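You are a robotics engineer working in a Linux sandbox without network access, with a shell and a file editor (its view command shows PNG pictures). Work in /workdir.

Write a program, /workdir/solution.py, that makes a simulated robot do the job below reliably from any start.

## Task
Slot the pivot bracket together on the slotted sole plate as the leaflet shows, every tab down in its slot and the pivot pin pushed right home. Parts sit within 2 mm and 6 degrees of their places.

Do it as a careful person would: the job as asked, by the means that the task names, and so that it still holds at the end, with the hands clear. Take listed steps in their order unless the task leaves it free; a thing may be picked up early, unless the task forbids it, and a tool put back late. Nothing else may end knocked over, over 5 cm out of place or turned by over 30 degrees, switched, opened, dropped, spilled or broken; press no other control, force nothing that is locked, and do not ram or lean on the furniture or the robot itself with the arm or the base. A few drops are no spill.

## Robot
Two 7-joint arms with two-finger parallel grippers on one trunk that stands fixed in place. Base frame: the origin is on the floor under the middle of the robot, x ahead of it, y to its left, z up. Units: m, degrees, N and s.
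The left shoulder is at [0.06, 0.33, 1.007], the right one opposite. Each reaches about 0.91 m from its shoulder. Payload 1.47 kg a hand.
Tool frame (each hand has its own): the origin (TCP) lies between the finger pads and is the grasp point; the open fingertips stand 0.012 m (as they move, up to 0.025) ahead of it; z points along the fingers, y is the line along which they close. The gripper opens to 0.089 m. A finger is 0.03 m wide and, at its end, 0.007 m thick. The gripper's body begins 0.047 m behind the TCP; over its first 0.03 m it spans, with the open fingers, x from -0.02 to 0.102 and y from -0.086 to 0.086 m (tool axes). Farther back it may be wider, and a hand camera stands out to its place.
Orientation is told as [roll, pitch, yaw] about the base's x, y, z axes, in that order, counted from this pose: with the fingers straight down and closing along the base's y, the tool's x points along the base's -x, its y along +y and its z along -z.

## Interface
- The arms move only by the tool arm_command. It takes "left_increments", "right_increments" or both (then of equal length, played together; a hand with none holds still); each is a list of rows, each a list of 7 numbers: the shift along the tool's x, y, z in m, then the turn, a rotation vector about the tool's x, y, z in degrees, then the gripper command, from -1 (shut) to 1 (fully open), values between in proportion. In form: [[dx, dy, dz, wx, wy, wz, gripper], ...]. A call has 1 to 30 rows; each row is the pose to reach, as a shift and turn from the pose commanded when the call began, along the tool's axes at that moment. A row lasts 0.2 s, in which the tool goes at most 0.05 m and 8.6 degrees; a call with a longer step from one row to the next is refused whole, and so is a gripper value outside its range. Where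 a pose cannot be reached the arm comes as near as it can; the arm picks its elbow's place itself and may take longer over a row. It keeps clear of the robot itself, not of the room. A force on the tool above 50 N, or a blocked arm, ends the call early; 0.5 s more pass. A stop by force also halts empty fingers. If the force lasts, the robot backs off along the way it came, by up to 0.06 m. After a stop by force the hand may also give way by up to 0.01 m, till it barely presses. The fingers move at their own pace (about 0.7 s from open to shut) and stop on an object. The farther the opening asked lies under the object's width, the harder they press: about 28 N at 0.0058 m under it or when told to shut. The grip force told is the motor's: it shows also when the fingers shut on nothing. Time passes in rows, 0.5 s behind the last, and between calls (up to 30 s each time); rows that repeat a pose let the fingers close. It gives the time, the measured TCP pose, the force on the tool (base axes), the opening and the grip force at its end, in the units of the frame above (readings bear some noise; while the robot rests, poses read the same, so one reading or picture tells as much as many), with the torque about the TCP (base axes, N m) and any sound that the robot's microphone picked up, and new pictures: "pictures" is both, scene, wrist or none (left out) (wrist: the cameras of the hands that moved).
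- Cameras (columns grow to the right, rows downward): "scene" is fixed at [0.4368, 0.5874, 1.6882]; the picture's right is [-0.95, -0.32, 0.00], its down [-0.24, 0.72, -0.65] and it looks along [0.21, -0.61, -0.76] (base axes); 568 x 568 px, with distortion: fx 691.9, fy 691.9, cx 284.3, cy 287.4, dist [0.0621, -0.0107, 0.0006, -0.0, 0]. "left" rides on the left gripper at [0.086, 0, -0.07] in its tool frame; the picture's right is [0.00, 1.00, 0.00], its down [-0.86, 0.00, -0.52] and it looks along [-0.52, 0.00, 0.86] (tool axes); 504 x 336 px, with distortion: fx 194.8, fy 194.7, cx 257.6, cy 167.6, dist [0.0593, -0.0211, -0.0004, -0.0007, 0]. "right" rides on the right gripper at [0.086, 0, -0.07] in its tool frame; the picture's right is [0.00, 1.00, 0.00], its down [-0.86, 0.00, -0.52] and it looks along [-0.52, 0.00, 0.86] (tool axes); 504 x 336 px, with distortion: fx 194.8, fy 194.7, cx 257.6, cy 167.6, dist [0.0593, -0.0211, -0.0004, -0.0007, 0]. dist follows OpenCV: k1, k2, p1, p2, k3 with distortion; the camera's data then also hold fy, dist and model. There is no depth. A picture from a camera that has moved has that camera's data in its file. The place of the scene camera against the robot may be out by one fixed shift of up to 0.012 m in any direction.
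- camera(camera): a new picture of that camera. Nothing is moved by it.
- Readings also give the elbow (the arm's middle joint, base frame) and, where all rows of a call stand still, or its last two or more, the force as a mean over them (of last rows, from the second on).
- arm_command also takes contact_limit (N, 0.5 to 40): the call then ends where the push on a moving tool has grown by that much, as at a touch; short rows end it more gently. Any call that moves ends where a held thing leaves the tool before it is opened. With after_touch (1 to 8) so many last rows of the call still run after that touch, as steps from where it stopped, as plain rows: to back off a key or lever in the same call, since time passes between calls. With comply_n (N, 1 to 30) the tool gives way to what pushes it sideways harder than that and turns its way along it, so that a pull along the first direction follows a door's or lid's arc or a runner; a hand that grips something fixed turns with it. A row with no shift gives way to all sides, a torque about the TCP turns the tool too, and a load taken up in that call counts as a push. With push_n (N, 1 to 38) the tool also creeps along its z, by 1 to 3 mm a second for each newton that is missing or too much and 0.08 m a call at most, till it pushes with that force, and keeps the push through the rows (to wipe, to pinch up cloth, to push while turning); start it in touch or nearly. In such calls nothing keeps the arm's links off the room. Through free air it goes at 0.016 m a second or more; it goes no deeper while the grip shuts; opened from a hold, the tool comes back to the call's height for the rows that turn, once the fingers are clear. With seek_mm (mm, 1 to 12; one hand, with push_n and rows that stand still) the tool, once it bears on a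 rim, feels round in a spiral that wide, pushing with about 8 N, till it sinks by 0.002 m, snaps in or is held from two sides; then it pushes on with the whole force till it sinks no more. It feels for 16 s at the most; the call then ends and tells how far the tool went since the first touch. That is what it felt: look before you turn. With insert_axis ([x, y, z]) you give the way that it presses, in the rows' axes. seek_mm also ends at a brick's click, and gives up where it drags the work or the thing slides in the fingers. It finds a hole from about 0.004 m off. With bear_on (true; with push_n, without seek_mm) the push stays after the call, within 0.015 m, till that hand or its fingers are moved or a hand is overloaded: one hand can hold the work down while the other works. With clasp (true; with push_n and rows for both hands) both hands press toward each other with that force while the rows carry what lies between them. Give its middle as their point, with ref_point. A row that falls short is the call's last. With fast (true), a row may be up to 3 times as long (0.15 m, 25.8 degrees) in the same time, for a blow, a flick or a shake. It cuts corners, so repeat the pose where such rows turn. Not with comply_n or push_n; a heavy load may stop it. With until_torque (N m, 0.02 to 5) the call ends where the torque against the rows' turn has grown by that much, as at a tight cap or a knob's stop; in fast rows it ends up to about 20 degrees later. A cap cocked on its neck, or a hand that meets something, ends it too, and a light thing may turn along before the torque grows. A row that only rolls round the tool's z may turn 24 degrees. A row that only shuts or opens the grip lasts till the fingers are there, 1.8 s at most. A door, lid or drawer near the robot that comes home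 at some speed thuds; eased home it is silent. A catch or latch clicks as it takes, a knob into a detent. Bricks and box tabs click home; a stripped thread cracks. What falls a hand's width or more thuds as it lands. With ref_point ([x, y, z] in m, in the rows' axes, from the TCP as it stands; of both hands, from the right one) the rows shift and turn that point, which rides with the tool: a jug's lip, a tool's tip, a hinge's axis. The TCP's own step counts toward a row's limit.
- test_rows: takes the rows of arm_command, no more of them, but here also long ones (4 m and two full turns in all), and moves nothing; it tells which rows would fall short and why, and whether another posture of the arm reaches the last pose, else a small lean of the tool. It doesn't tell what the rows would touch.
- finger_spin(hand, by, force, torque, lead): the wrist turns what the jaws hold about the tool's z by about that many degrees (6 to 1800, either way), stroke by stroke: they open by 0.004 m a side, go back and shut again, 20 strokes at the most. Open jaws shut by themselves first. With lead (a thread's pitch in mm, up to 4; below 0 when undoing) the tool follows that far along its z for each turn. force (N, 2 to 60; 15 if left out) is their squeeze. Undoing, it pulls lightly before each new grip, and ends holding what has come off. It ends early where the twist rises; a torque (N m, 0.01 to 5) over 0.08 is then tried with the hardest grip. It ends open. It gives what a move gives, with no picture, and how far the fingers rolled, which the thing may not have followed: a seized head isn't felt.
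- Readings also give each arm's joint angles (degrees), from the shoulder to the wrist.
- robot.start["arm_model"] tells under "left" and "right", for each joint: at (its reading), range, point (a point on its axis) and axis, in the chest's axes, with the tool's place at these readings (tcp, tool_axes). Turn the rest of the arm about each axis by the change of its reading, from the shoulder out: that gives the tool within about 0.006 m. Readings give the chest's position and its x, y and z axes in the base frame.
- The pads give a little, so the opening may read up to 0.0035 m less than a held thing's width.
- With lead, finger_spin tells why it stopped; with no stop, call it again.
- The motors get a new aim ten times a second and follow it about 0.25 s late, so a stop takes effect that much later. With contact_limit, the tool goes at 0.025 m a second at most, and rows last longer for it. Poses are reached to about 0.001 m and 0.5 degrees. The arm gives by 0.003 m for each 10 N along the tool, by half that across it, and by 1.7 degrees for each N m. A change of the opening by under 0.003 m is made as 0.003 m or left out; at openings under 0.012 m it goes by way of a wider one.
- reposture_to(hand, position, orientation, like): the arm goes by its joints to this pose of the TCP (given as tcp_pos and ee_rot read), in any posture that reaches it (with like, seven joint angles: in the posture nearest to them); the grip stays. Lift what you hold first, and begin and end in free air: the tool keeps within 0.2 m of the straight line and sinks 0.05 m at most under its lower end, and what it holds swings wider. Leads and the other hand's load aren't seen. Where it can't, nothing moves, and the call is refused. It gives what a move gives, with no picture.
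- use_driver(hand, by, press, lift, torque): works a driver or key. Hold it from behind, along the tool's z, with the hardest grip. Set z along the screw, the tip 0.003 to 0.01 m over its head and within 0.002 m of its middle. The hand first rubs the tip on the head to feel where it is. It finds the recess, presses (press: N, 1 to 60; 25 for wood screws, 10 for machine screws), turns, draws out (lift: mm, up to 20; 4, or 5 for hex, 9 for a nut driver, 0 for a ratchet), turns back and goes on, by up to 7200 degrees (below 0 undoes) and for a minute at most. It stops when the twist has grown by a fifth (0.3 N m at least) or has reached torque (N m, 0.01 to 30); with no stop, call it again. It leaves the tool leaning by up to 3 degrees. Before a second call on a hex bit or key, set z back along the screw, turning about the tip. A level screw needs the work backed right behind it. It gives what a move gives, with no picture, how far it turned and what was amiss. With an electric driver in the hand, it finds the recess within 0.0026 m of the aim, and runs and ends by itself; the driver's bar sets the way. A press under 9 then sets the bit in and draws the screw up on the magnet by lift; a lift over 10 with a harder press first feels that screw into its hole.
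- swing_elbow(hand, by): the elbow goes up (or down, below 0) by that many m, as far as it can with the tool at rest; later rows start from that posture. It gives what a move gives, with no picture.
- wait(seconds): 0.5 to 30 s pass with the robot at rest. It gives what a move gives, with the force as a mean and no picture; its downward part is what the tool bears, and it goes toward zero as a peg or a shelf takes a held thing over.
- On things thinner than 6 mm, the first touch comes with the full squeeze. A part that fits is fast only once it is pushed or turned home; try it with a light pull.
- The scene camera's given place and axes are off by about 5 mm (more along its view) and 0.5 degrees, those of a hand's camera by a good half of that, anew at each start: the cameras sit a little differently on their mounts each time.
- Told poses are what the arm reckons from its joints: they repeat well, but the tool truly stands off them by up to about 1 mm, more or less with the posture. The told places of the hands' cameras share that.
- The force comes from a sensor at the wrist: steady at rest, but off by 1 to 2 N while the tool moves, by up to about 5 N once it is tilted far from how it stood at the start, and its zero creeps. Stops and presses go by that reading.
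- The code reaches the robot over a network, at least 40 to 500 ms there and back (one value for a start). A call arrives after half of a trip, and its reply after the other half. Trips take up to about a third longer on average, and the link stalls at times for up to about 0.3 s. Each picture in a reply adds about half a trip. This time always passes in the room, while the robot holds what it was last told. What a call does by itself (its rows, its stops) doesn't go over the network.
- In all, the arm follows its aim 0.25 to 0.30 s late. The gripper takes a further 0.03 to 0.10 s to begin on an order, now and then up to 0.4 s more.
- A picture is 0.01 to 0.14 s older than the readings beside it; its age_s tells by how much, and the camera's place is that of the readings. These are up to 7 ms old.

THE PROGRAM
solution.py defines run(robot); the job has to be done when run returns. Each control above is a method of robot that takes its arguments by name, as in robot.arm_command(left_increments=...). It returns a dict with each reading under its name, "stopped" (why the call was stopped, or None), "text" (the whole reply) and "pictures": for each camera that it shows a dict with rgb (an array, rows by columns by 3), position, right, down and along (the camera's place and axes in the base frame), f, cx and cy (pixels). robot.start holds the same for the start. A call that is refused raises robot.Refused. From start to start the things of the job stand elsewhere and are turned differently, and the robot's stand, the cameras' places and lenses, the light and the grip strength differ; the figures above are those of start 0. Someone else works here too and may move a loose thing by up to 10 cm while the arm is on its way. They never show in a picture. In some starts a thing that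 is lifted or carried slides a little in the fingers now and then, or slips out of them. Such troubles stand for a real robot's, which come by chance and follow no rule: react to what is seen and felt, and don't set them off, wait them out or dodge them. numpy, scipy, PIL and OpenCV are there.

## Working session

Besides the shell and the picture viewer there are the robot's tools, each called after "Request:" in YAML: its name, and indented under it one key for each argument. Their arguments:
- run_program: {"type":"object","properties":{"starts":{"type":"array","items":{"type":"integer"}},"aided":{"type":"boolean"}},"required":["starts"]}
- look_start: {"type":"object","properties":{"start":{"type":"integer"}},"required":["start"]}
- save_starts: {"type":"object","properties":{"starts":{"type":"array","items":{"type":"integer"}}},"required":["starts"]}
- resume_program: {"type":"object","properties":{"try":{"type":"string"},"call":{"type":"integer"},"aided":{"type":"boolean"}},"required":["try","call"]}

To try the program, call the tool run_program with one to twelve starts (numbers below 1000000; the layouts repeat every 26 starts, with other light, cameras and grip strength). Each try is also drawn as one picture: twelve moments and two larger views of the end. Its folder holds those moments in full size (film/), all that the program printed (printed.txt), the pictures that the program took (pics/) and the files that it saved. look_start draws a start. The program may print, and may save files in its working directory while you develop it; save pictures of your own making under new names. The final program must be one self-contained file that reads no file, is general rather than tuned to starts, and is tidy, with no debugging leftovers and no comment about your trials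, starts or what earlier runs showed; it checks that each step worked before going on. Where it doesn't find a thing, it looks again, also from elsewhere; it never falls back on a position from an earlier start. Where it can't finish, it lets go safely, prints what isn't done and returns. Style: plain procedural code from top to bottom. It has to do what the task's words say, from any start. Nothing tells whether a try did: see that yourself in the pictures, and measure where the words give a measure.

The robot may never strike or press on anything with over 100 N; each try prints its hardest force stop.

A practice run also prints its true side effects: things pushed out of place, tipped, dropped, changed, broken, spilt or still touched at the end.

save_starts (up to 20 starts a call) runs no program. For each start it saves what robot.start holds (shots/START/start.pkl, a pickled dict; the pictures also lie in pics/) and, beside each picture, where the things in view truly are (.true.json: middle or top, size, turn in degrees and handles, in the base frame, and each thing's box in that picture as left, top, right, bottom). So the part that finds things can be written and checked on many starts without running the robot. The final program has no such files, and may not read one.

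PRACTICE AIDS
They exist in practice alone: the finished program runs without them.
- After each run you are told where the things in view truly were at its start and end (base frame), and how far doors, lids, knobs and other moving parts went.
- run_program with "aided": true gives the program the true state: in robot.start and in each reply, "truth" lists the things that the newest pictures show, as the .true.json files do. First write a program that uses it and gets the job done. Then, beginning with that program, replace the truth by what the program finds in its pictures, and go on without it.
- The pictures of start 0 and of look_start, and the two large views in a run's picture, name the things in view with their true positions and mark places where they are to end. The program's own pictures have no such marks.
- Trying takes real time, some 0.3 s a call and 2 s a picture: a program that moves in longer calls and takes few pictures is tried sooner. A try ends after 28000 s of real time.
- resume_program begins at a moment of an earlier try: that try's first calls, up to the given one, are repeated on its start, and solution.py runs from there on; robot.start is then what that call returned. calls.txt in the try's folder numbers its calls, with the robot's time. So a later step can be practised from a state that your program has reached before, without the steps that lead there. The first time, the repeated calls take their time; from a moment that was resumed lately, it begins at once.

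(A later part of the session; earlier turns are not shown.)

```bash
cd /workdir && cat src/d_move.py
```

```text
# ---------------------------------------------------------------- the robot

HANDS = ("left", "right")
HOMES = {"left": (0.44, 0.36), "right": (0.44, -0.3)}
DOWN = frame(np.diag([1.0, -1, -1]))
FULL_OPENING = 0.089
LONGEST_REACH = 0.642
PLAIN_POSTURE = (0, -18, 0, 131, 0, 67, 0)
MOUNT = frame(np.array([Y, -unit([0.8556, 0, 0.5176]), unit([-0.5176, 0, 0.8556])]).T, (0.086, 0, -0.07))
state = {}


def begin(robot):
    state.clear()
    state.update(robot=robot, reading=robot.start, things=[], held={}, grip={}, arm={},
                 bench=0.74, side_fence=-0.43, far_fence=0.82, plate_near=False, work_in_doubt=False,
                 mount={hand: MOUNT for hand in HANDS}, opening={hand: FULL_OPENING for hand in HANDS})
    for hand in HANDS:
        model = robot.start["arm_model"][hand]
        joints = np.array(model["point"]) + robot.start["chest position"]
        to_tcp = np.array(model["tcp"]) - model["point"][4]
        length = to_tcp @ unit(model["axis"][6])
        forearm = joints[4] - joints[3]
        state["arm"][hand] = dict(shoulder=joints[0], upper=np.linalg.norm(joints[3] - joints[0]), fore=np.linalg.norm(forearm),
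                                  kink=np.arccos(abs(unit(forearm) @ unit(model["axis"][4]))),
                                  wrist_offset=np.sqrt(to_tcp @ to_tcp - length ** 2), tool_length=abs(length))


def tool_pose(hand):
    told = Rotation.from_euler("xyz", state["reading"][hand + "_ee_rot"], degrees=True).as_matrix()
    return frame(told @ np.diag([-1.0, 1, -1]), state["reading"][hand + "_tcp_pos"])


def finger_gap(hand):
    return state["reading"][hand + "_gripper_width"]


def held_pose(hand):
    return tool_pose(hand) @ state["held"][hand][1]


def has_lost_hold(hand):
    return finger_gap(hand) < state["grip"][hand] - 0.003


def to_wrist(hand, pose):
    """The line from the shoulder to the wrist that this tool pose needs."""
    arm, ahead = state["arm"][hand], pose[:3, 2]
    way = pose[:3, 3] - arm["tool_length"] * ahead - arm["shoulder"]
    return way - arm["wrist_offset"] * unit(way - (way @ ahead) * ahead)


def stretch(hand, pose):
    return np.linalg.norm(to_wrist(hand, pose))


def wrist_and_elbow(hand, pose):
    """With the elbow up: how far the wrist is from straight, where it would flip over (degrees), and the elbow's place."""
    arm, way = state["arm"][hand], to_wrist(hand, pose)
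    distance, along = np.linalg.norm(way), unit(way)
    up = unit(Z - along[2] * along)
    dip = np.arccos(min(1, (distance ** 2 + arm["fore"] ** 2 - arm["upper"] ** 2) / (2 * distance * arm["fore"])))
    down = np.arcsin(-pose[:3, 2] @ (np.cos(dip + arm["kink"]) * up + np.sin(dip + arm["kink"]) * along))
    aside = np.arcsin(np.linalg.det([pose[:3, 2], along, up]))
    return (down + 0.4 * abs(aside)) / DEG, arm["shoulder"] + way - arm["fore"] * (np.cos(dip) * along - np.sin(dip) * up)


def arm_at(hand, angles):
    """The tool's pose, the places of the joints and their axes at these joint angles."""
    model, link = state["robot"].start["arm_model"][hand], shift(state["robot"].start["chest position"])
    places, axes = [], []
    for angle, zero, point, axis in zip(angles, model["at"], np.array(model["point"]), model["axis"]):
        places.append(carry(link, point))
        axes.append(link[:3, :3] @ axis)
        link = link @ shift(point) @ turn(axis, angle - zero) @ shift(-point)
    return link @ frame(np.transpose(model["tool_axes"]), model["tcp"]), np.array(places), np.array(axes)


def postures(hand, angles, poses, elbow_up=False):
    """Joint angles and elbow places along these tool poses, when the joints move as little as they can."""
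    track, elbows = [], []
    for pose in poses:
        for share in (0.5, 1, 1):
            tool, places, axes = arm_at(hand, angles)
            rows = [np.cross(axes, tool[:3, 3] - places).T, axes.T]
            errors = [pose[:3, 3] - tool[:3, 3], untwist(pose @ inverse(tool))[3:]]
            if elbow_up:
                rows.append(0.3 * np.cross(axes, places[3] - places).T * (np.arange(7) < 3))
                errors.append(0.3 * (wrist_and_elbow(hand, pose)[1] - places[3]))
            rows = np.vstack(rows)
            angles = angles + share * np.linalg.solve(rows.T @ rows + 1e-4 * np.eye(7), rows.T @ np.concatenate(errors)) / DEG
        track.append(angles)
        elbows.append(places[3])
    return np.array(track), np.array(elbows)


def bearing(hand, point):
    way = np.asarray(point) - state["arm"][hand]["shoulder"]
    return np.arctan2(way[1], way[0]) / DEG


def lean_and_spin(hand, pose):
    """The tool's lean from straight down (rotation vector) and its roll from camera-outward (degrees)."""
    axis = np.cross(-Z, pose[:3, 2])
    lean = unit(axis) * np.arccos(np.clip(-pose[2, 2], -1, 1))
    yaw = heading(twist(np.r_[0, 0, 0, -lean]) @ pose)
    return lean, (yaw - bearing(hand, pose[:3, 3]) + 180) % 360 - 180


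def tool_at(hand, point, spin=0, lean=(0, 0, 0)):
    return twist(np.r_[point, lean]) @ turn(Z, bearing(hand, point) + spin) @ DOWN


def outward(hand, point, out, aside=0):
    """The lean that points the fingers away from the shoulder and to its left, by so many degrees."""
    return carry(turn(Z, bearing(hand, point)), [aside * DEG, -out * DEG, 0])


def arm_cost(hand, tools):
    """How awkward these tool poses are for the arm; infinite where it cannot take one of them safely."""
    spare = LONGEST_REACH - max(stretch(hand, tool) for tool in tools)
    spin = abs(lean_and_spin(hand, tools[0])[1]) if spare > 0 else np.inf
    if spin > 165:
        return np.inf
    bends, elbows = zip(*(wrist_and_elbow(hand, tool) for tool in tools))
    wrist = state["arm"][hand]["shoulder"] + to_wrist(hand, tools[0])
    crowded = min(np.linalg.norm(point[:2] - HOMES[other_hand(hand)]) for point in (wrist, tools[0][:3, 3])) < 0.25
    cramped = stretch(hand, tools[0]) < 0.3 or min(elbow[1] for elbow in elbows) < state["side_fence"] + 0.085
    if crowded or cramped or min(bends) < 14:
        return np.inf
    return (spin / 130) ** 4 + (spin / 200) ** 2 + 2 * max(0, 1 - spare / 0.04) ** 2 + max(0, 2 - min(bends) / 15) ** 2


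def within_reach(hand, pose):
    """The pose, leant outward about the TCP as far as the arm needs to get there."""
    for out in range(50):
        leant = twist(np.r_[pose[:3, 3], outward(hand, pose[:3, 3], out)]) @ frame(pose[:3, :3])
        if stretch(hand, leant) <= LONGEST_REACH:
            break
    return leant


def send(paths, aim=None, **options):
    """One call: takes each hand through its poses. Returns why it stopped early, or None.

    aim: the pose that was last commanded, where a touch has kept the tool from reaching it.
    """
    for hand, poses in paths.items():
        origin = inverse(tool_pose(hand) if aim is None else aim)
        grip = float(np.clip(2 * state["opening"][hand] / FULL_OPENING - 1, -1, 1))
        options[hand + "_increments"] = [[*(untwist(origin @ pose) / [1, 1, 1, DEG, DEG, DEG]).tolist(), grip]
                                         for pose in poses]
    state["reading"] = state["robot"].arm_command(**options)
    state["work_in_doubt"] |= "thud" in str(state["reading"].get("heard"))
    if any(has_lost_hold(hand) for hand in state["held"]):
        raise RuntimeError("a part slipped out of the fingers")
    return state["reading"]["stopped"]


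def rows_through(hand, corners, step=0.035):
    """Poses that lead from the tool's place through the corners in straight lines, one for each row."""
    poses, last = [], tool_pose(hand)
    for corner in corners:
        distance, angle = apart(last, corner)
        count = int(max(distance / step, angle / 7)) + 1
        poses += [between(last, corner, (k + 1) / count) for k in range(count)]
        last = corner
    return poses


def follow(hand, corners, step=0.035, **options):
    """Goes through the poses in straight lines. Returns why it stopped early, or None."""
    poses = rows_through(hand, corners, step)
    elbows = postures(hand, state["reading"][hand + "_joint angles"], poses)[1]
    if elbows[:, 1].min() < min(state["side_fence"] + 0.068, state["reading"][hand + "_elbow"][1] - 0.005):
        return "the elbow would meet the wall"
    for first in range(0, len(poses), 30):
        distance, angle = apart(tool_pose(hand), poses[first])
        stopped = "fell behind" if distance > 0.049 or angle > 8.5 else send({hand: poses[first:first + 30]}, **options)
        if stopped:
            return stopped
    return None


def set_fingers(openings):
    state["opening"].update(openings)
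    return send({hand: [tool_pose(hand)] * 2 for hand in openings})


def look(hand):
    """A picture of the hand's camera, placed by the tool's pose and the camera's mount."""
    view = make_view(state["robot"].camera(camera=hand)["pictures"][hand])
    tool = tool_pose(hand)
    view.update(hand=hand, tool=tool, pose=tool @ state["mount"][hand])
    mask_lumps(view, tool, gripper_lumps(finger_gap(hand))[:7])
    return view


# ---------------------------------------------------------------- keeping clear

def hand_points(width):
    """Points all over the hand's surface, in the tool frame."""
    key = "hand %d" % round(width / MM)
    if key not in state:
        points = []
        for lump in gripper_lumps(width):
            for a, b, c in lump[ConvexHull(lump).simplices]:
                count = int(max(np.linalg.norm([b - a, c - a, c - b], axis=1)) / 0.004) + 1
                u, v = np.array([(i, j) for i in range(count + 1) for j in range(count + 1 - i)]).T / count
                points.append(a + u[:, None] * (b - a) + v[:, None] * (c - a))
        points = np.vstack(points)
        spacing = np.where(points[:, 2:] > -0.02, 0.003, np.where(points[:, 2:] > -0.13, 0.006, 0.02))
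        state[key] = points[np.unique(np.c_[np.round(points / spacing), spacing], axis=0, return_index=True)[1]]
    return state[key]


def others_than(*left_out):
    """(shape, pose) of the things that are known to stand on the bench."""
    return [(SHAPES[thing["name"]], thing["pose"]) for thing in state["things"]
            if thing["known"] and not any(thing is other for other in left_out)]


def distances(points, things, far):
    """How far each point is from the nearest of the things, up to `far`."""
    least = np.full(len(points), far)
    low = np.flatnonzero(points[:, 2] < max([pose[2, 3] for _, pose in things], default=0) + 0.06 + far)
    for shape, pose in things:
        near = low[np.abs(points[low, :2] - pose[:2, 3]).max(1) < 0.135 + far]
        for body in shape if len(near) else ():
            local = carry(inverse(pose @ body["place"]), points[near]) / MM
            boxed = np.clip(local, body["low"], body["high"])
            cells = np.round((boxed[:, :2] - body["corner"]) / CELL).astype(int)
            beside = body["distance"][cells[:, 1], cells[:, 0]]
            least[near] = np.minimum(least[near], np.hypot(np.linalg.norm(local - boxed, axis=1), beside) * MM)
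    return least


def clearance(points, things, far=0.03):
    """The least distance from the points to the things and the bench, up to `far`."""
    return min(points[:, 2].min() - state["bench"], distances(points, things, far).min())


def fence_room(points):
    """Room to the wall beside the kit and to the leaflet, which leans back behind the farthest thing."""
    ahead = state["far_fence"] + 0.55 * (points[:, 2] - state["bench"]) - points[:, 0]
    return min(ahead.min(), points[:, 1].min() - state["side_fence"])


def way_up(tool):
    """The steepest direction in the plane of the pads: the way the hand comes to a part and leaves it."""
    return unit(Z - tool[2, 1] * tool[:3, 1])


def backed_off(tool, distance):
    return shift(distance * way_up(tool)) @ tool


def moving_points(hand):
    points = hand_points(max(finger_gap(hand), state["opening"][hand]))
    if hand in state["held"]:
        part, in_hand = state["held"][hand]
        points = np.vstack([points, carry(in_hand, outline(part["name"]))])
    return points


def swing(hand, start, goal, height):
    """Poses from above the start to above the goal, no lower than the height, never past the wrist's stop."""
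    (lean_a, spin_a), (lean_b, spin_b) = lean_and_spin(hand, start), lean_and_spin(hand, goal)
    a, b = (np.r_[pose[:2, 3], max(pose[2, 3], height)] for pose in (start, goal))
    degrees = np.hypot(abs(spin_b - spin_a) + abs(bearing(hand, a) - bearing(hand, b)), np.linalg.norm(lean_b - lean_a) / DEG)
    count = int(max(np.linalg.norm(b - a) / 0.03, degrees / 6.5)) + 1
    return [within_reach(hand, tool_at(hand, a + (b - a) * share, spin_a + (spin_b - spin_a) * share,
                                       lean_a + (lean_b - lean_a) * share)) for share in np.linspace(0, 1, count + 1)]


def move(hand, corners, step=0.035):
    stopped = follow(hand, corners, step)
    distance, angle = apart(tool_pose(hand), corners[-1])
    if stopped or distance > 0.012 or angle > 5:
        raise RuntimeError("a move was cut short (%s)" % (stopped or "out of reach").split(";")[0])


def home_pose(hand):
    return tool_at(hand, (*HOMES[hand], state["bench"] + 0.25))


def well_above(hand, pose):
    return within_reach(hand, raised(pose, max(0, state["bench"] + 0.21 - pose[2, 3])))


def go_by_joints(hand, pose):
    """Rises clear of everything and takes the arm to a high pose by its joints, with the elbow up."""
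    if tool_pose(hand)[2, 3] < state["bench"] + 0.2:
        move(hand, [well_above(hand, tool_pose(hand))])
    like = postures(hand, PLAIN_POSTURE, [home_pose(hand)] * 2 + swing(hand, home_pose(hand), pose, 0), elbow_up=True)[0][-1]
    angles = Rotation.from_matrix(pose[:3, :3] @ np.diag([-1.0, 1, -1])).as_euler("xyz", degrees=True)
    state["reading"] = state["robot"].reposture_to(hand=hand, position=pose[:3, 3].tolist(), orientation=angles.tolist(),
                                                   like=like.tolist())


def park(*hands):
    for hand in hands:
        if apart(tool_pose(hand), home_pose(hand))[0] > 0.02:
            go_by_joints(hand, home_pose(hand))


def keeps_posture(hand, poses):
    """Whether the arm would pass these poses with its elbow up, clear of the wall and of its joints' stops."""
    track, elbows = postures(hand, state["reading"][hand + "_joint angles"], poses)
    low, high = np.transpose(state["robot"].start["arm_model"][hand]["range"])
    strays = np.linalg.norm(elbows - [wrist_and_elbow(hand, pose)[1] for pose in poses], axis=1)
    return strays.max() < 0.08 and elbows[:, 1].min() > state["side_fence"] + 0.085 and np.all((track > low) & (track < high))


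def travel(hand, goal):
    """Takes the empty hand up, across at the lowest height that clears everything, and down to the goal."""
    start, things, points = tool_pose(hand), others_than(), moving_points(hand)
    for height in min(start[2, 3], goal[2, 3]) + np.arange(0, 0.25, 0.015):
        across = swing(hand, start, goal, height)
        if all(clearance(carry(pose, points), things) > 0.014 for pose in across):
            break
    if not keeps_posture(hand, rows_through(hand, across + [goal])):
        go_by_joints(hand, well_above(hand, goal))
        print("   by joints", hand, state["reading"]["t"], np.round(state["reading"][hand + "_joint angles"]), np.round(state["reading"][hand + "_elbow"] - wrist_and_elbow(hand, tool_pose(hand))[1], 3), six(tool_pose(hand), well_above(hand, goal)), state["reading"]["stopped"])  # DBG
        across = []
    move(hand, across + [goal])
    if apart(tool_pose(hand), goal)[0] > 0.002:
        move(hand, [goal])


def level_legs(first, last, yaw, share, aside):
    """Poses of a part at height zero, along two straight legs that meet so far along and aside of the direct way."""
    tip = untwist(turn(Z, -yaw) @ frame(last[:3, :3] @ first[:3, :3].T))
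    a, b = first[:3, 3] * [1, 1, 0], last[:3, 3] * [1, 1, 0]
    via = a + share * (b - a) + aside * unit(np.cross(Z, b - a))
    legs = []
    for begin, end, since, until in ((a, via, 0, share), (via, b, share, 1)):
        degrees = (until - since) * np.hypot(yaw, np.linalg.norm(tip) / DEG)
        count = int(max(np.linalg.norm(end - begin) / 0.008, degrees / 3)) + 2
        legs.append([shift(point) @ turn(Z, yaw * done) @ twist(tip * done) @ frame(first[:3, :3])
                     for point, done in zip(np.linspace(begin, end, count), np.linspace(since, until, count))])
    return legs


def carrying_legs(hand, start, goal):
    """Two level stretches of tool poses that take the held part from over the start to over the goal.

    The way is kept low, short, off the bosses and back from the bench's edge, in case the part is lost on it.
    """
    part, in_hand = state["held"][hand]
    things, points, body = others_than(), moving_points(hand), outline(part["name"])
    bosses = np.array([pose[:2, 3] for shape, pose in things if shape is SHAPES["boss"]] + [(0, 0)])
    margin, shyness = (0.005, 4) if part["name"] == "boss" else (0.008, 0.5)
    first, last = start @ in_hand, goal @ in_hand
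    yaw = np.diff([bearing(hand, tool[:3, 3]) + lean_and_spin(hand, tool)[1] for tool in (start, goal)])[0]
    lowest, queue = min(first[2, 3], last[2, 3]), []
    for share, aside in itertools.product((0.15, 0.4, 0.6, 0.85), (0, 0.025, -0.025, 0.05, -0.05, 0.08, -0.08, 0.12, -0.12)):
        legs, risks = level_legs(first, last, yaw, share, aside), []
        for leg in legs:
            gaps = np.array([np.linalg.norm(carry(pose, body[::5])[:, None, :2] - bosses, axis=2).min() for pose in leg])
            brink = np.maximum(0, 0.64 - np.array([pose[0, 3] for pose in leg])) / 0.05
            risks.append(0.015 + apart(leg[0], leg[-1])[0] * np.mean(1 + shyness * (gaps < 0.024) + brink))
        queue.append((0.025 * sum(risks), len(queue), legs, risks, np.zeros(2), 0))
    heapq.heapify(queue)
    while queue:
        cost, index, legs, risks, rises, cleared = heapq.heappop(queue)
        tools = [[raised(pose, lowest + rise) @ inverse(in_hand) for pose in leg] for leg, rise in zip(legs, rises)]
        while cleared < 2 and all(stretch(hand, tool) < LONGEST_REACH + 0.003
                                  and clearance(carry(tool, points), things, 0.012) > margin
                                  for offset in (0, 2, 1, 3) for tool in tools[cleared][::1 - 2 * cleared][offset::4]):
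            cleared += 1
        if cleared == 2:
            return tools
        rises[cleared] += 0.006
        if rises[cleared] < abs(last[2, 3] - first[2, 3]) + 0.12:
            heapq.heappush(queue, (cost + 0.006 * risks[cleared], index, legs, risks, rises, cleared))
    return [swing(hand, start, goal, max(start[2, 3], goal[2, 3]) + 0.08)]


def carry_to(hand, goal, lift):
    """Lifts the held part by so much and brings the tool to the goal."""
    corners = [within_reach(hand, raised(tool_pose(hand), lift))]
    legs = carrying_legs(hand, corners[0], goal)
    print("   carry heights", [round((l[0][2, 3] - corners[0][2, 3]) / MM) for l in legs], "goal %.0f" % ((goal - corners[0])[2, 3] / MM), "via", np.round(legs[0][-1][:2, 3], 3))  # DBG
    for leg in legs:
        move(hand, corners + leg[:1], step=0.01)
        move(hand, leg[2:-1:2] + leg[-1:], step=0.018)
        corners = []
    if apart(tool_pose(hand), goal)[0] > 0.002:
        move(hand, [goal], step=0.012)


def other_hand(hand):
    return HANDS[hand == "left"]
```

```bash
cd /workdir && cat src/e_find.py src/e_search.py
```

```text
# ---------------------------------------------------------------- finding the kit

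BENCH_AREA = ((0.5, 0.92), (-0.58, 0.42))
LEVEL = (4, 4, 1, 0, 0, 3)
ANY_WAY = (4, 4, 4, 8, 8, 8)


def things_named(name):
    return [thing for thing in state["things"] if thing["name"] == name]


def loose(name):
    return [part for part in things_named(name) if part["seat"] is None]


def middle_of(thing):
    return carry(thing["pose"], MIDDLES[thing["name"]])


def add_thing(name, pose):
    """Notes a thing. It is not `known` while it is held or lost, and `astray` once it had to be found again."""
    state["things"].append(dict(name=name, pose=pose, seat=None, known=True, astray=False))
    return state["things"][-1]


def put_sole(pose):
    """Notes where the sole plate is, and with it the parts that are seated on it."""
    for thing in state["things"]:
        if thing["name"] == "sole":
            thing["pose"] = pose
        elif thing["seat"] is not None:
            thing["pose"] = pose @ thing["seat"]


def sole_pose():
    return things_named("sole")[0]["pose"]


def gaze(hand, point, distance, spin=0, out=0, aside=0):
    """A tool pose from which the camera sees the point clear of the fingers."""
    sight = MOUNT[:3, 3] + distance * unit([-0.33, 0, 0.94])
    for more in range(0, 50, 2):
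        pose = tool_at(hand, point, spin, outward(hand, point, out + more, aside)) @ shift(-sight)
        if stretch(hand, pose) < LONGEST_REACH - 0.01:
            break
    return pose


def look_from(hand, pose):
    """A picture from this pose, or from above it where it is not well over all that may stand on the bench."""
    travel(hand, within_reach(hand, raised(pose, max(0, state["bench"] + 0.16 - pose[2, 3]))))
    return look(hand)


def overview(spin=0):
    """Pictures of the whole bench."""
    views = []
    for hand, spots in (("left", [(0.6, 0.3), (0.8, 0.28), (0.8, 0.08), (0.6, 0.05)]),
                        ("right", [(0.6, -0.32), (0.8, -0.33), (0.8, -0.13), (0.62, -0.1)])):
        park(other_hand(hand))
        state["opening"][hand] = FULL_OPENING
        views += [look_from(hand, gaze(hand, (x, y, state["bench"]), 0.27, spin, 15 + abs(spin) / 3)) for x, y in spots]
    return views


def close_views(point, count=6):
    """Pictures of a spot from near by and from sides as different as the arms have room for."""
    things, points, options = others_than(), hand_points(FULL_OPENING)[::3], []
    for hand, distance, out, aside, spin in itertools.product(HANDS, (0.21, 0.27), (0, 20, 40), (0, 30, -30), (0, 60, -60, 120, -120)):
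        tool = gaze(hand, point, distance, spin, out, aside)
        cost, placed, sight = arm_cost(hand, [tool]), carry(tool, points), unit(point - (tool @ MOUNT)[:3, 3])
        if (cost < 2.5 and sight[2] < -0.7 and placed[:, 2].min() > state["bench"] + 0.075
                and fence_room(placed) > 0.03 and clearance(placed, things, 0.04) > 0.035):
            options.append(dict(hand=hand, tool=tool, spin=spin, sight=sight, cost=cost / 12 + 3 * distance))
    if not options:
        return close_views(point + 0.03 * unit(sole_pose()[:3, 3] - point) + 0.005 * Z, count)
    chosen = []
    for _ in range(min(count, len(options))):
        chosen.append(min(options, key=lambda option: option["cost"] - min(
            [np.linalg.norm(option["sight"] - other["sight"]) for other in chosen], default=-option["sight"][2])))
    views = []
    for option in sorted(chosen, key=lambda option: (option["hand"], option["spin"])):
        park(other_hand(option["hand"]))
        state["opening"][option["hand"]] = FULL_OPENING
        travel(option["hand"], option["tool"])
        views.append(look(option["hand"]))
    return views


def best_fit(shape, poses, views, slack=LEVEL, others=(), reaches=(4, 2.5, 1.5)):
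    fits = [fit(shape, pose, views, slack, reaches, others) for pose in poses]
    return max(fits, key=lambda found: found["match"] * min(1, found["count"] / 60))


def calibrate(views, sole):
    """Finds how the hand cameras sit on their mounts, and the sole plate's pose, from views of that plate."""
    sightings = []
    for view in views:
        found = fit(SHAPES["sole"], sole, [view], (8, 8, 8, 1, 1, 2), (9, 6, 4, 2.5, 1.5, 1.2))
        if found["match"] > 0.5 and found["count"] > 200:
            spread = 3 * np.linalg.inv(found["information"]) + np.diag([0.35 * MM] * 3 + [0.06 * DEG] * 3) ** 2
            sightings.append((view, inverse(view["pose"]) @ found["pose"], np.linalg.cholesky(np.linalg.inv(spread)).T))
    if any(sum(view["hand"] == hand for view, _, _ in sightings) < 4 for hand in HANDS):
        return None

    def unpack(x):
        mounts = {"left": MOUNT @ twist(x[:6]), "right": MOUNT @ twist(x[6:12])}
        return mounts, flat_pose(*(sole[:3, 3] + x[12:15]), heading(sole) + x[15] / DEG)

    def misfit(x):
        mounts, plate = unpack(x)
        rows = [weight @ untwist(inverse(plate) @ view["tool"] @ mounts[view["hand"]] @ seen)
                for view, seen, weight in sightings]
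        return np.concatenate(rows + [x[:12] / np.tile([3 * MM] * 3 + [0.4 * DEG] * 3, 2)])

    state["mount"], plate = unpack(least_squares(misfit, np.zeros(16), loss="soft_l1", f_scale=2, x_scale=1e-3).x)
    for view in views:
        view["pose"] = view["tool"] @ state["mount"][view["hand"]]
    return plate


def find_level(name, views, region=BENCH_AREA):
    """Finds a rack with its parts, the deck, the pin or the sole plate; None if it is not to be seen."""
    shape = SHAPES[name] + [body for part, place in WITH_IT.get(name, ()) if part in NEEDED for body in moved(SHAPES[part], place)]
    yaws = range(0, 360 if name in ("pin", "rib rack") else 180, 2)
    others = others_than(*things_named(name))
    poses = search(PIN_PLAN if name == "pin" else SHAPES[name], views, state["bench"] + STANDS[name], region,
                   range(0, 180, 2) if name == "rib rack" else yaws, 8 if name == "pin" else 4)
    if name in ("pin", "rib rack"):
        middle = shift(-0.022 if name == "pin" else 0, 0, 0)
        poses += [pose @ middle @ turn(Z, 180) @ inverse(middle) for pose in poses]
    poses = [pose for pose in poses if all(np.linalg.norm(pose[:2, 3] - other[:2, 3]) > 0.04 for _, other in others)]
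    found = best_fit(shape, poses, views, others=others) if poses else None
    return found["pose"] if found and found["match"] > 0.4 else None


def brass_share(view, pose, others):
    """How much of a boss at this pose the view shows as brass; None where it shows too little of it."""
    if "brass" not in view:
        view["brass"] = cv2.dilate(brass(view).astype(np.uint8), np.ones((3, 3), np.uint8))
    points = carry(pose, [(x * MM, y * MM, z * MM) for x, y in arc(0, 0, 10) for z in (3, 8, 13)])
    pixels, shown = project(view, points)
    at = np.clip(np.round(pixels).astype(int), 0, np.array(view["free"].shape[::-1]) - 1)
    shown &= view["free"][at[:, 1], at[:, 0]] & ~hidden(view["pose"][:3, 3], points, others)
    return view["brass"][at[shown, 1], at[shown, 0]].mean() if shown.mean() > 0.5 else None


def find_bosses(views, others):
    """Poses of the bosses that stand on the bench, surest first."""
    level = state["bench"] + STANDS["boss"]
    spots = []
    for view in views:
        blobs = cv2.morphologyEx(brass(view).astype(np.uint8), cv2.MORPH_CLOSE, np.ones((5, 5), np.uint8))
        _, _, stats, middles = cv2.connectedComponentsWithStats(blobs)
        for spot, area in zip(on_level(view, middles, level + 0.008)[1:], stats[1:, cv2.CC_STAT_AREA]):
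            size = np.sqrt(area) * np.linalg.norm(spot - view["pose"][:3, 3]) / view["f"][0]
            if 0.008 < size < 0.06 and all(low - 0.02 < v < high for v, (low, high) in zip(spot, BENCH_AREA)):
                spots.append(spot)
    found = []
    for spot in spots:
        if any(np.linalg.norm(spot[:2] - pose[:2, 3]) < 0.012 and merit > 0.35 for merit, pose in found):
            continue
        starts = [flat_pose(spot[0] + dx, spot[1] + dy, level, 0) for dx, dy in ((0, 0), (4e-3, 0), (-4e-3, 0), (0, 4e-3), (0, -4e-3))]
        near = sorted((view for view in views if brass_share(view, starts[0], others) is not None),
                      key=lambda view: np.linalg.norm(view["pose"][:3, 3] - spot))[:5]
        if near:
            best = best_fit(SHAPES["boss"], starts, near, (6, 6, 0.5, 0, 0, 0), others)
            shares = [brass_share(view, best["pose"], others) or 0 for view in near]
            found.append((best["match"] * min(1, 1.5 * np.median(shares)), best["pose"]))
    poses = []
    for merit, pose in sorted(found, key=lambda entry: -entry[0]):
        if merit > 0.25 and all(apart(pose, other)[0] > 0.02 for other in poses):
            poses.append(pose)
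    return poses


def find_or_look_again(name, views):
    """The level pose of a thing; as long as it is not seen, pictures from elsewhere are added to the views."""
    for spin in (0, -45, 45):
        if spin:
            views += overview(spin)
        pose = find_level(name, views)
        if pose is not None:
            return pose
    raise RuntimeError("the %s is not to be seen" % name)


def survey():
    """Looks the bench over, calibrates the hand cameras on the sole plate and notes where everything is."""
    for hand in HANDS:
        go_by_joints(hand, home_pose(hand))
    views = overview()
    for distance in (0.22, 0.19, 0.25):
        sole = find_or_look_again("sole", views)
        for hand in HANDS[::-1]:
            park(other_hand(hand))
            views += [look_from(hand, gaze(hand, sole[:3, 3], distance, *way))
                      for way in ((-85, 10, -15), (-30, 35, 15), (30, 0, -20), (85, 10, 15))]
        sole = calibrate(views, sole)
        if sole is not None:
            break
    else:
        raise RuntimeError("the cameras could not be set up on the sole plate")
    state.update(bench=sole[2, 3] - STANDS["sole"], things=[])
    add_thing("sole", sole)
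    for name in ("rib rack", "deck", "cheek rack", "pin"):
        pose = levelled(find_or_look_again(name, views), state["bench"] + STANDS[name])
        add_thing(name, pose)
        for other, place in WITH_IT[name]:
            add_thing(other, pose @ place)
    for pose in find_bosses(views, others_than())[:NEEDED["boss"]]:
        add_thing("boss", levelled(pose, state["bench"] + STANDS["boss"]))
    state["side_fence"] = min(thing["pose"][1, 3] - (0.19 if thing["name"] == "deck" else 0.07) for thing in state["things"])
    state["far_fence"] = max(state["far_fence"], *(thing["pose"][0, 3] + 0.03 for thing in state["things"]))
    while len(things_named("boss")) < NEEDED["boss"]:
        add_thing("boss", sole)["known"] = False


# ---------------------------------------------------------------- finding again what has fallen or been moved

def free_seats(name):
    taken = [part["seat"] for part in things_named(name) if part["seat"] is not None]
    return [seat for seat in SEATS[name] if all(apart(seat, other)[0] > 0.01 for other in taken)]


def is_on_plate(point):
    return bool(np.all(np.abs(carry(inverse(sole_pose()), point)[:2]) < (0.12, 0.08)))


def lose(part):
    part.update(known=False, seat=None)


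def note_pose(part, pose):
    """Notes where a lost part was found, and whether that is in one of its seats."""
    name = part["name"]
    part.update(pose=pose, known=True, astray=True)
    for seat in [twin for seat in free_seats(name) for twin in twins(name, seat)]:
        distance, angle = apart(sole_pose() @ seat, pose)
        if distance < 0.0022 and angle < (10 if name == "boss" else 4):
            part.update(pose=sole_pose() @ seat, seat=seat)


def fit_work(views):
    """The pose in which close views show the sole plate with all that is seated on it."""
    built = [thing for thing in state["things"] if thing["name"] == "sole" or thing["seat"] is not None]
    shape = [body for thing in built for body in moved(SHAPES[thing["name"]], inverse(sole_pose()) @ thing["pose"])]
    others = others_than(*built) + [(SHAPES[part["name"]], held_pose(hand)) for hand, (part, _) in state["held"].items()]
    found = fit(shape, sole_pose(), views, (6, 6, 1, 0.1, 0.1, 3), (5, 3, 2, 1.5, 1.2), others)
    print("   sole fit", round(found["match"], 2), found["count"], six(sole_pose(), found["pose"]))  # DBG
    if found["match"] < 0.4:
        raise RuntimeError("the sole plate is not where it was")
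    return found["pose"]


def check_work():
    """Looks at the work from all round: notes where the plate lies, and which parts have left their seats."""
    sole = things_named("sole")[0]
    views = close_views(sole["pose"][:3, 3] + 0.01 * Z)
    found = fit(SHAPES["sole"], sole["pose"], views, (10, 10, 0.3, 0, 0, 5), (9, 6, 4, 2.5, 1.5), others_than(sole))
    pose = found["pose"] if found["match"] > 0.4 else find_or_look_again("sole", overview())
    put_sole(levelled(min(twins("sole", pose), key=lambda twin: apart(twin, sole["pose"])[1]), sole["pose"][2, 3]))
    seated = [part for name in NEEDED for part in things_named(name) if part["seat"] is not None]
    for part in seated:
        found = fit(SHAPES[part["name"]], part["pose"], views, (2, 2, 2, 1, 1, 1), (3, 2, 1.5), others_than(part))
        print("   still", part["name"], round(found["match"], 2), found["count"], six(part["pose"], found["pose"]))  # DBG
        off = (found["pose"] - part["pose"])[:3, 3]
        in_place = found["match"] > 0.42 and np.linalg.norm(off) < 0.0032 and off[2] < 0.002
        if part["name"] in ("boss", seated[-1]["name"]) and found["count"] > 40 and not in_place:
            lose(part)
    state["work_in_doubt"] = False


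def boss_pose(views, point):
    """How the boss near this point lies, or None where there is none."""
    others, floors = others_than(), np.array([state["bench"]] + [sole_pose()[2, 3]] * is_on_plate(point))
    starts = [resting_boss(np.r_[point[:2], floor], yaw, tilt)
              for floor in floors for tilt in BOSS_TILTS for yaw in range(0, 360, 30 if tilt % 180 else 360)]
    found = best_fit(SHAPES["boss"], starts, views, ANY_WAY, others, (6, 4, 2.5, 1.5, 1.2))
    pose = found["pose"]
    print("  boss seen", np.round(pose[:3, 3], 3), round(tilt_of(pose)), round(found["match"], 2), found["count"])  # DBG
    if found["match"] < 0.45:
        return None
    tilt = min(BOSS_TILTS, key=lambda usual: abs(usual - tilt_of(pose)))
    tilt = tilt if abs(tilt - tilt_of(pose)) < 9 else tilt_of(pose)
    yaw, middle = np.arctan2(pose[1, 2], pose[0, 2]) / DEG, carry(pose, MIDDLES["boss"])
    lowest = middle[2] - carry(resting_boss(np.zeros(3), 0, tilt), MIDDLES["boss"])[2]
    floor = floors[np.abs(floors - lowest).argmin()]
    return resting_boss(np.r_[middle[:2], floor if abs(floor - lowest) < 0.003 else lowest], yaw, tilt)


def find_boss_again(boss):
    """Where a lost boss lies: first it is sought round its last place, then all over the bench."""
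    def is_new(pose):
        return pose is not None and all(apart(pose, other["pose"])[0] > 0.015 for other in things_named("boss") if other["known"])

    last = middle_of(boss)
    for spin in (None, 0, -45, 45):
        views = close_views(last) if spin is None else overview(spin)
        poses = find_bosses(views, [other for other in others_than() if other[0] is not SHAPES["boss"]])
        for pose in filter(is_new, poses):
            point = carry(pose, MIDDLES["boss"])
            near = spin is None and np.linalg.norm(point - last) < 0.05
            pose = boss_pose(views if near else close_views(point), point)
            if is_new(pose):
                return pose
    return None


def part_pose(part, views, spot):
    """The best fit of a lost rib, deck, cheek or pin to these views of a spot, however it lies; or None."""
    name, others, bench = part["name"], others_than(), state["bench"]
    points, tangents = edge_cloud(views, np.r_[spot[:2] - 0.16, bench - 0.004], np.r_[spot[:2] + 0.16, bench + 0.125])
    new = ((points[:, 2] > bench + 0.0025) & (distances(points, others, 0.003) > 0.0025) & (points[:, 1] < BENCH_AREA[1][1])
           & (points[:, 0] < state["far_fence"] + 0.05 + 0.55 * (points[:, 2] - bench)))
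    starts = [part["pose"]]
    if new.sum() > 50:
        starts += cloud_poses(SHAPES[name] + PIN_PLAN * (name == "pin"), points[new], tangents[new], bench)
    centre, fits = shift((outline(name).min(0) + outline(name).max(0)) / 2), []
    for _ in range(2):
        fits += [fit(SHAPES[name], pose, views, (6, 6, 6, 10, 10, 10), (5, 3, 2, 1.5, 1.2), others) for pose in starts]
        fits = sorted((found for found in fits if found["count"] > 30 * len(views) and all(
            np.linalg.norm(carry(found["pose"], MIDDLES[name]) - middle_of(other)) > 0.006
            for other in things_named(name) if other["known"])), key=lambda found: -found["match"])
        starts = [found["pose"] @ centre @ change @ inverse(centre) for found in fits[:2]
                  for change in (turn(X, 180), turn(Z, 180), *(shift(0.004 * way) for way in (X, -X, Y, -Y, Z, -Z)))]
    print("  part seen", name, np.round(spot[:2], 2), len(views), new.sum(), [round(float(f["match"]), 2) for f in fits[:8]], fits and (fits[0]["count"], np.round(carry(fits[0]["pose"], MIDDLES[name]), 3), round(tilt_of(fits[0]["pose"]))))  # DBG
    return fits[0] if fits else None


def right_way_up(name, pose):
    """The deck is the same on both faces, and the pin all round."""
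    if name == "deck" and pose[2, 2] < 0:
        return pose @ shift(2 * MIDDLES[name]) @ turn(X, 180)
    if name == "pin":
        return pose @ turn(X, np.arctan2(-pose[2, 1], pose[2, 2]) / DEG)
    return pose


def find_part_again(part):
    """Where a lost part lies: first it is sought round its last place, then all over the bench."""
    last, level = middle_of(part), state["bench"] + 0.015
    spots = [np.array([x, y, level]) for x in (0.6, 0.78) for y in np.arange(state["side_fence"] + 0.12, 0.36, 0.2)]
    for spot in [np.r_[last[:2], level]] + sorted(spots, key=lambda spot: np.linalg.norm(spot - last)):
        found = part_pose(part, close_views(spot), spot)
        if found and found["match"] > 0.4:
            middle = carry(found["pose"], MIDDLES[part["name"]])
            if found["match"] < 0.55 or np.linalg.norm(middle - spot) > 0.07:
                found = part_pose(dict(part, pose=found["pose"]), close_views(middle, 8), middle)
            if found and found["match"] > 0.47:
                return right_way_up(part["name"], found["pose"])
    return None


def find_again(part):
    """Looks for a lost part and notes where it lies; whether it was found."""
    pose = find_boss_again(part) if part["name"] == "boss" else find_part_again(part)
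    if pose is not None:
        note_pose(part, pose)
    return pose is not None
```

```bash
cd /workdir && cat src/h_plate.py src/y_main.py src/z_debug.py; cat drop.py; cat res.py
```

```text
# ---------------------------------------------------------------- drawing the plate within reach

PLATE_RIM = np.array([(x, y, z) for x in range(-110, 111, 10) for y in range(-70, 71, 10) for z in (-3, 14)
                      if abs(x) == 110 or abs(y) == 70]) * MM
FINGER_CORNER = DOWN @ turn(Y, 40) @ shift(0.015, 0, -finger_tip(0))


def pick_options(part):
    """(cost, hand, hold) for each way in which an arm reaches the part, easiest first."""
    name = part["name"]
    options = [(hold["cost"] + min(arm_cost(hand, [pose @ hold["tool"], raised(pose, LIFTS[name]) @ hold["tool"]])
                                   for pose in twins(name, part["pose"])), hand, hold["tool"])
               for hand in HANDS for hold in usual_holds(name)]
    return sorted((option for option in options if option[0] < np.inf), key=lambda option: option[0])


def building_cost(sole, options):
    """How hard the arms would find it to fill the seats of a plate that lies so."""
    total = 0
    for name, parts in options.items():
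        costs = np.full((len(parts), len(SEATS[name])), 50.0)
        for row, col in np.ndindex(costs.shape):
            for cost, hand, hold in parts[row]:
                for pose in twins(name, sole @ SEATS[name][col]) if cost < costs[row, col] else ():
                    tools = [pose @ hold, before_seat(name, pose, STANDOFFS[name]) @ hold]
                    costs[row, col] = min(costs[row, col], cost + 1.5 * arm_cost(hand, tools))
        total += costs[linear_sum_assignment(costs)].sum()
    return total


def in_the_way(route, point):
    """Whether a boss at this point would be touched by the plate."""
    return any(np.linalg.norm(np.maximum(np.abs(carry(inverse(pose), point)[:2]) - (0.11, 0.07), 0)) < 0.019 for pose in route)


def plate_routes():
    """Ways to slide the plate toward the robot, as lists of poses, the best first; staying put is one of them."""
    start, yaw = sole_pose()[:3, 3], heading(sole_pose())
    bosses = things_named("boss")
    fixed = others_than(*bosses, *things_named("sole"))
    options = {name: [pick_options(part) for part in things_named(name)] for name in NEEDED if name != "boss"}
    routes = []
    for dx, dy, swing_by in itertools.product(np.arange(0, 0.6 - start[0], -0.02), np.arange(-0.03, 0.07, 0.03), (0, 20, -20)):
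        route = [flat_pose(start[0] + dx * s, start[1] + dy * s, start[2], yaw + swing_by * s) for s in np.linspace(0, 1, 7)]
        effort = np.hypot(dx, dy) / 0.08 + abs(swing_by) / 40
        if effort > 0.01:
            rooms = [distances(carry(pose, PLATE_RIM), fixed, 0.03).min() for pose in route[::2]]
            if min(rooms) < min(0.012, rooms[0] - 0.001) or rooms[-1] < 0.02 or carry(route[-1], PLATE_RIM)[:, 0].min() < 0.51:
                continue
            effort += 0.5 + 0.7 * sum(in_the_way(route, boss["pose"][:3, 3]) for boss in bosses)
        routes.append((effort + building_cost(route[-1], options), route))
    return [route for _, route in sorted(routes, key=lambda entry: entry[0])]


def finger_paths(route):
    """Poses for both hands that draw the plate along the route by two of its corner holes, or None."""
    things = others_than(*things_named("sole"), *things_named("boss"))
    choices = {hand: [] for hand in HANDS}
    for hand, seat in itertools.product(HANDS, SEATS["boss"]):
        holes = [(pose @ seat)[:3, 3] for pose in route]
        tools = [flat_pose(*hole, bearing(hand, hole)) @ FINGER_CORNER for hole in holes]
        if max(stretch(hand, tool) for tool in tools) < LONGEST_REACH - 0.02:
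            choices[hand].append((3 * holes[0][0] + max(room_cost(raised(tool, 0.002), 0, things) for tool in tools[::3]), tools))
    points = hand_points(0)[::3]
    for left, right in sorted(itertools.product(*choices.values()), key=lambda pair: pair[0][0] + pair[1][0]):
        pairs = list(zip(left[1], right[1]))[::3]
        if left[0] + right[0] < np.inf and all(
                a[1, 3] - b[1, 3] > 0.07 and cKDTree(carry(a, points)).query(carry(b, points))[0].min() > 0.035 for a, b in pairs):
            return {"left": left[1], "right": right[1]}
    return None


def slide_plate(route, paths):
    park(*HANDS)
    for hand in HANDS:
        state["opening"][hand] = 0
        travel(hand, raised(paths[hand][0], 0.015))
        follow(hand, [raised(paths[hand][0], -0.009)], contact_limit=4)
        if tool_pose(hand)[2, 3] > paths[hand][0][2, 3] - 0.0012:
            raise RuntimeError("a fingertip did not find its hole in the sole plate")
    offsets = {hand: shift(tool_pose(hand)[:3, 3] - paths[hand][0][:3, 3] - 0.004 * Z) for hand in HANDS}
    stopped = send({hand: [offsets[hand] @ between(a, b, share) for a, b in zip(tools, tools[1:]) for share in (0.25, 0.5, 0.75, 1)]
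                    for hand, tools in paths.items()})
    behind = np.mean([tool_pose(hand)[:2, 3] - (offsets[hand] @ paths[hand][-1])[:2, 3] for hand in HANDS], 0)
    put_sole(shift(*behind, 0) @ route[-1])
    send({hand: [raised(tool_pose(hand), up) for up in (0.01, 0.025, 0.05)] for hand in HANDS})
    if stopped:
        raise RuntimeError("the sole plate stuck")


def clearing_way(boss, route):
    """A way to stand a boss where the plate will not sweep, or None."""
    return fetching_way(boss, lambda spot: not any(in_the_way(route, spot + 0.012 * way) for way in (X, -X, Y, -Y)))


def bring_plate_near():
    """One step toward having the plate where the arms can build on it. It is slid while bare, as it may jolt."""
    for route in plate_routes()[:12]:
        if np.allclose(route[0], route[-1]):
            break
        paths = finger_paths(route)
        ways = [clearing_way(boss, route) for boss in things_named("boss") if paths and in_the_way(route, boss["pose"][:3, 3])]
        if paths and all(ways):
            if ways:
                return carry_out(ways[0])
            slide_plate(route, paths)
            state["work_in_doubt"] = True
            break
    state["plate_near"] = True


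# ---------------------------------------------------------------- the job

def still_to_do():
    """The names of the parts that are not seated yet, one for each part, in the leaflet's order."""
    return [name for name, count in NEEDED.items()
            for _ in range(count - sum(part["seat"] is not None for part in things_named(name)))]


def put_back(hand):
    """Sets the held part down where it came from, or else on a free spot."""
    part, in_hand = state["held"][hand]
    hold = dict(tool=inverse(in_hand), width=finger_gap(hand))
    cost, goal = best_pick(hand, part, hold, [part["pose"]])
    spots = free_spots(part)
    if cost == np.inf and spots:
        goal = best_pick(hand, part, hold, [resting(part["name"], spot, held_pose(hand)) for spot in spots])[1]
    set_down(hand, goal, 0.005)
    lose(part)


def free_hands():
    """After a mishap: notes where a part was lost, draws the fingers clear and puts back what is still held."""
    for hand in list(filter(has_lost_hold, state["held"])):
        state["held"][hand][0]["pose"] = held_pose(hand)
        del state["held"][hand]
    for hand in HANDS:
        if (hand not in state["held"] or len(state["held"]) == 2) and tool_pose(hand)[2, 3] < state["bench"] + 0.22:
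            if finger_gap(hand) > 0.002:
                let_go(hand)
            else:
                move(hand, [within_reach(hand, backed_off(tool_pose(hand), 0.045))], step=0.015)
    for hand in list(state["held"]):
        park(other_hand(hand))
        put_back(hand)
    park(*HANDS)


def way_for_bosses():
    """The next move with a boss: stand one up, fetch one that cannot be seated from where it is, or seat one."""
    bosses = loose("boss")
    upright = [boss for boss in bosses if tilt_of(boss["pose"]) < 1]
    for boss in bosses:
        way = standing_way(boss) if tilt_of(boss["pose"]) >= 1 else None
        if way:
            return way
    goals = [goal for goal in (sole_pose() @ seat for seat in free_seats("boss")) if is_open("boss", goal)]
    ways = shared_ways(upright, goals)
    for boss in upright:
        if not boss.get("fetched") and not any(way and way["part"] is boss for way in ways):
            boss["fetched"] = True
            way = fetching_way(boss)
            if way:
                return way
    return easiest(ways)


def way_for(name):
    """The next move with a rib, the deck, a cheek or the pin; one that lies astray comes first."""
    goals = [goal for goal in (sole_pose() @ seat for seat in free_seats(name)) if is_open(name, goal)]
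    for part in loose(name):
        if part["astray"] and goals:
            return easiest(ways_to(part, goals)) or relay_way(part, goals)
    return easiest(shared_ways(loose(name), goals)) or easiest(relay_way(part, goals) for part in loose(name) if goals)


def next_step():
    """Does the next thing toward the finished bracket; False where there is no way to go on."""
    to_do = still_to_do()
    if not state["plate_near"] and all(tilt_of(boss["pose"]) < 1 for boss in loose("boss")):
        bring_plate_near()
        return True
    way = way_for_bosses() if to_do[0] == "boss" else way_for(to_do[0])
    for part in state["things"]:
        if not way and to_do[0] == "boss" != part["name"] and part["astray"] and part["seat"] is None:
            way = way_for(part["name"])
    if way:
        carry_out(way)
        state["work_in_doubt"] |= not still_to_do()
    return bool(way)


def find_lost(names):
    return all(find_again(part) for name in names for part in things_named(name) if not part["known"])


def build():
    """Seats one part after the other. After a mishap it frees the hands, looks again and goes on."""
    mishaps = handled = 0
    for _ in range(60):
        try:
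            if handled < mishaps:
                free_hands()
                handled = mishaps
            if not find_lost(list(NEEDED)[1:]):
                return
            if state["work_in_doubt"]:
                check_work()
            if not find_lost(NEEDED) or not still_to_do() or not next_step():
                return
        except (RuntimeError, state["robot"].Refused) as trouble:
            print("Looking again:", trouble)
            mishaps, state["work_in_doubt"] = mishaps + 1, True
            if mishaps > 10:
                return


def withdraw(hand):
    """Lowers what the hand may still hold until it is borne, lets go and takes the arm home."""
    if hand in state["held"] and not has_lost_hold(hand):
        follow(hand, [raised(tool_pose(hand), -0.15)], contact_limit=4)
    if hand in state["held"] or tool_pose(hand)[2, 3] < state["bench"] + 0.05:
        let_go(hand)
    park(hand)


def run(robot):
    begin(robot)
    for step in (survey, build):
        try:
            step()
        except (RuntimeError, robot.Refused) as trouble:
            print("Stopped:", trouble)
            break
    for hand in HANDS:
        try:
            withdraw(hand)
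        except (RuntimeError, robot.Refused) as trouble:
            print("The %s arm did not get home: %s" % (hand, trouble))
    print("Not seated: " + ", ".join(still_to_do()) if still_to_do() else "The bracket is together.")

# ---- development only
import pickle as _pk, time as _tm
_LOG = []
_send0, _look0 = send, look
_print0 = print
_F = []
def _dbg(*a):
    if not _F: _F.append(open("log.txt", "w"))
    _print0(*a, file=_F[0], flush=True)
def print(*a):
    if str(a[0]).startswith(("Looking again", "Stopped")): a = ("TROUBLE", state["reading"]["t"]) + a[1:]
    _dbg(*a)
    if not str(a[0]).startswith(("   ", "  hold")): _print0(*a)
def six(a, b):
    return np.round(untwist(inverse(a) @ b) / [MM, MM, MM, DEG, DEG, DEG], 2)
np.set_printoptions(suppress=True, linewidth=200)
def send(paths, aim=None, **o):
    try: r = _send0(paths, aim, **o)
    except RuntimeError:
        _dbg("      LOST", state["reading"]["t"], state["reading"]["stopped"], state["reading"].get("heard"), [(p["name"], np.round(held_pose(h)[:3, 3], 3)) for h, (p, q) in state["held"].items()]); raise
    R = state["reading"]
    for h, p in paths.items() if aim is None or r else ():
        e = (tool_pose(h)[:3, 3] - p[-1][:3, 3]) * 1e3
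        _dbg("      %6.1f %s n%d %s e%s a%.1f F%s T%s w%.1f q7 %d el%.2f s%.3f q6 %d %s %s %s" % (R["t"], h[0], len(p), np.round(p[-1][:3, 3], 3), np.round(e, 1), apart(tool_pose(h), p[-1])[1], R[h + "_force"], R[h + "_torque"], R[h + "_gripper_width"] * 1e3,
              R[h + "_joint angles"][6], R[h + "_elbow"][1], stretch(h, p[-1]), R[h + "_joint angles"][5], "pred %d %.2f" % (lambda b, e: (b, e[1]))(*wrist_and_elbow(h, within_reach(h, p[-1]))), {k: v for k, v in o.items() if k in ("contact_limit", "push_n", "seek_mm", "comply_n")} or "", (r or "")[:150]))
    for k in R:
        if not k.startswith(("left_", "right_", "chest")) and k not in ("t", "text", "stopped", "pictures", "truth") and "joints allow" not in k + str(R[k]) and "so far" not in k: _dbg("         >>", k, str(R[k])[:300])
    return r
def look(hand):
    v = _look0(hand)
    d = {k: v[k] for k in ("pose", "tool", "hand", "f", "c", "dist")}
    d.update(rgb=v["rgb"].astype(np.uint8), t=state["reading"]["t"], gap=finger_gap(hand), bench=state["bench"], things=[dict(t, **{"in hand": any(t is p for p, _ in state["held"].values())}) for t in state["things"]],
             opening=dict(state["opening"]), held={h: (p["name"], q) for h, (p, q) in state["held"].items()}, truth=_TRUTH[0],
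             extra={k: (dict(state[k]) if k == "grip" else state[k]) for k in ("grip", "far_fence", "side_fence", "plate_near")})
    _dbg("      look #%d %s" % (len(_LOG), hand)); _LOG.append(0)
    with open("views.pkl", "ab") as f: _pk.dump(d, f)
    return v
_TRUTH = [None]
_begin0 = begin
def begin(robot):
    _begin0(robot)
    cam = robot.camera
    def camera(**k):
        r = cam(**k); _TRUTH[0] = r.get("truth"); return r
    try: robot.camera = camera
    except Exception as e: _dbg("no wrap", e)
_send1 = send
def send(paths, aim=None, **o):
    before = {h: (state["reading"][h + "_joint angles"], tool_pose(h)) for h in paths}
    r = _send1(paths, aim, **o)
    if aim is None:
        with open("moves.pkl", "ab") as f:
            for h, p in paths.items(): _pk.dump(dict(hand=h, q0=before[h][0], t0=before[h][1], poses=p, q1=state["reading"][h + "_joint angles"], t1=tool_pose(h), elbow=state["reading"][h + "_elbow"], stopped=r, t=state["reading"]["t"]), f)
    return r

# ---- forced drops (development only)
_rng = np.random.default_rng()
DROPS = {}
_carry0 = carry_to
def carry_to(hand, goal, lift):
    part = state["held"][hand][0]; name = part["name"]
    if not DROPS.get(name) or part["astray"]:
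        return _carry0(hand, goal, lift)
    DROPS[name] -= 1
    start = raised(tool_pose(hand), lift); legs = carrying_legs(hand, start, goal)
    n = len(legs[0]) + len(legs[-1]); k = int(_rng.integers(n // 6, n - 2))
    move(hand, [start, legs[0][0]], step=0.01)
    leg = legs[0]
    if k >= len(leg):
        move(hand, leg[2:-1:2] + leg[-1:], step=0.018); k -= len(leg); leg = legs[-1]; move(hand, leg[:1], step=0.01)
    k = max(0, min(k, len(leg) - 3))
    move(hand, leg[2:k:2] + leg[k:k + 1], step=0.018)
    part["pose"] = held_pose(hand); del state["held"][hand]
    state["opening"][hand] = min(FULL_OPENING, finger_gap(hand) + 0.045)
    follow(hand, leg[k + 1:k + 4] + [leg[min(k + 3, len(leg) - 1)]] * 2)
    _dbg("   DROP", name, np.round(part["pose"][:3, 3], 3), state["reading"].get("heard"))
    raise RuntimeError("forced drop of " + name)
"""summary of runs: python3 res.py 035"""
import sys,glob,re
for f in sorted(glob.glob('runs/%s*/log.txt'%sys.argv[1])):
    L=open(f).read().split('\n')
    print(f[5:-8],'joints',sum('by joints' in l for l in L),'leant',sum('leant' in l for l in L),'checks',sum(l.startswith('   still boss') for l in L)//4,'holds',sum(l.startswith('  hold') for l in L),'retry',[l.split()[1] for l in L if re.match(r'   in .* (left|right) [12] ',l)],'maxstuck',max([int(l.split()[1]) for l in L if l.startswith('      feel')]+[0]),'heard',[l.strip()[9:50] for l in L if '>> heard' in l][:5])
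```

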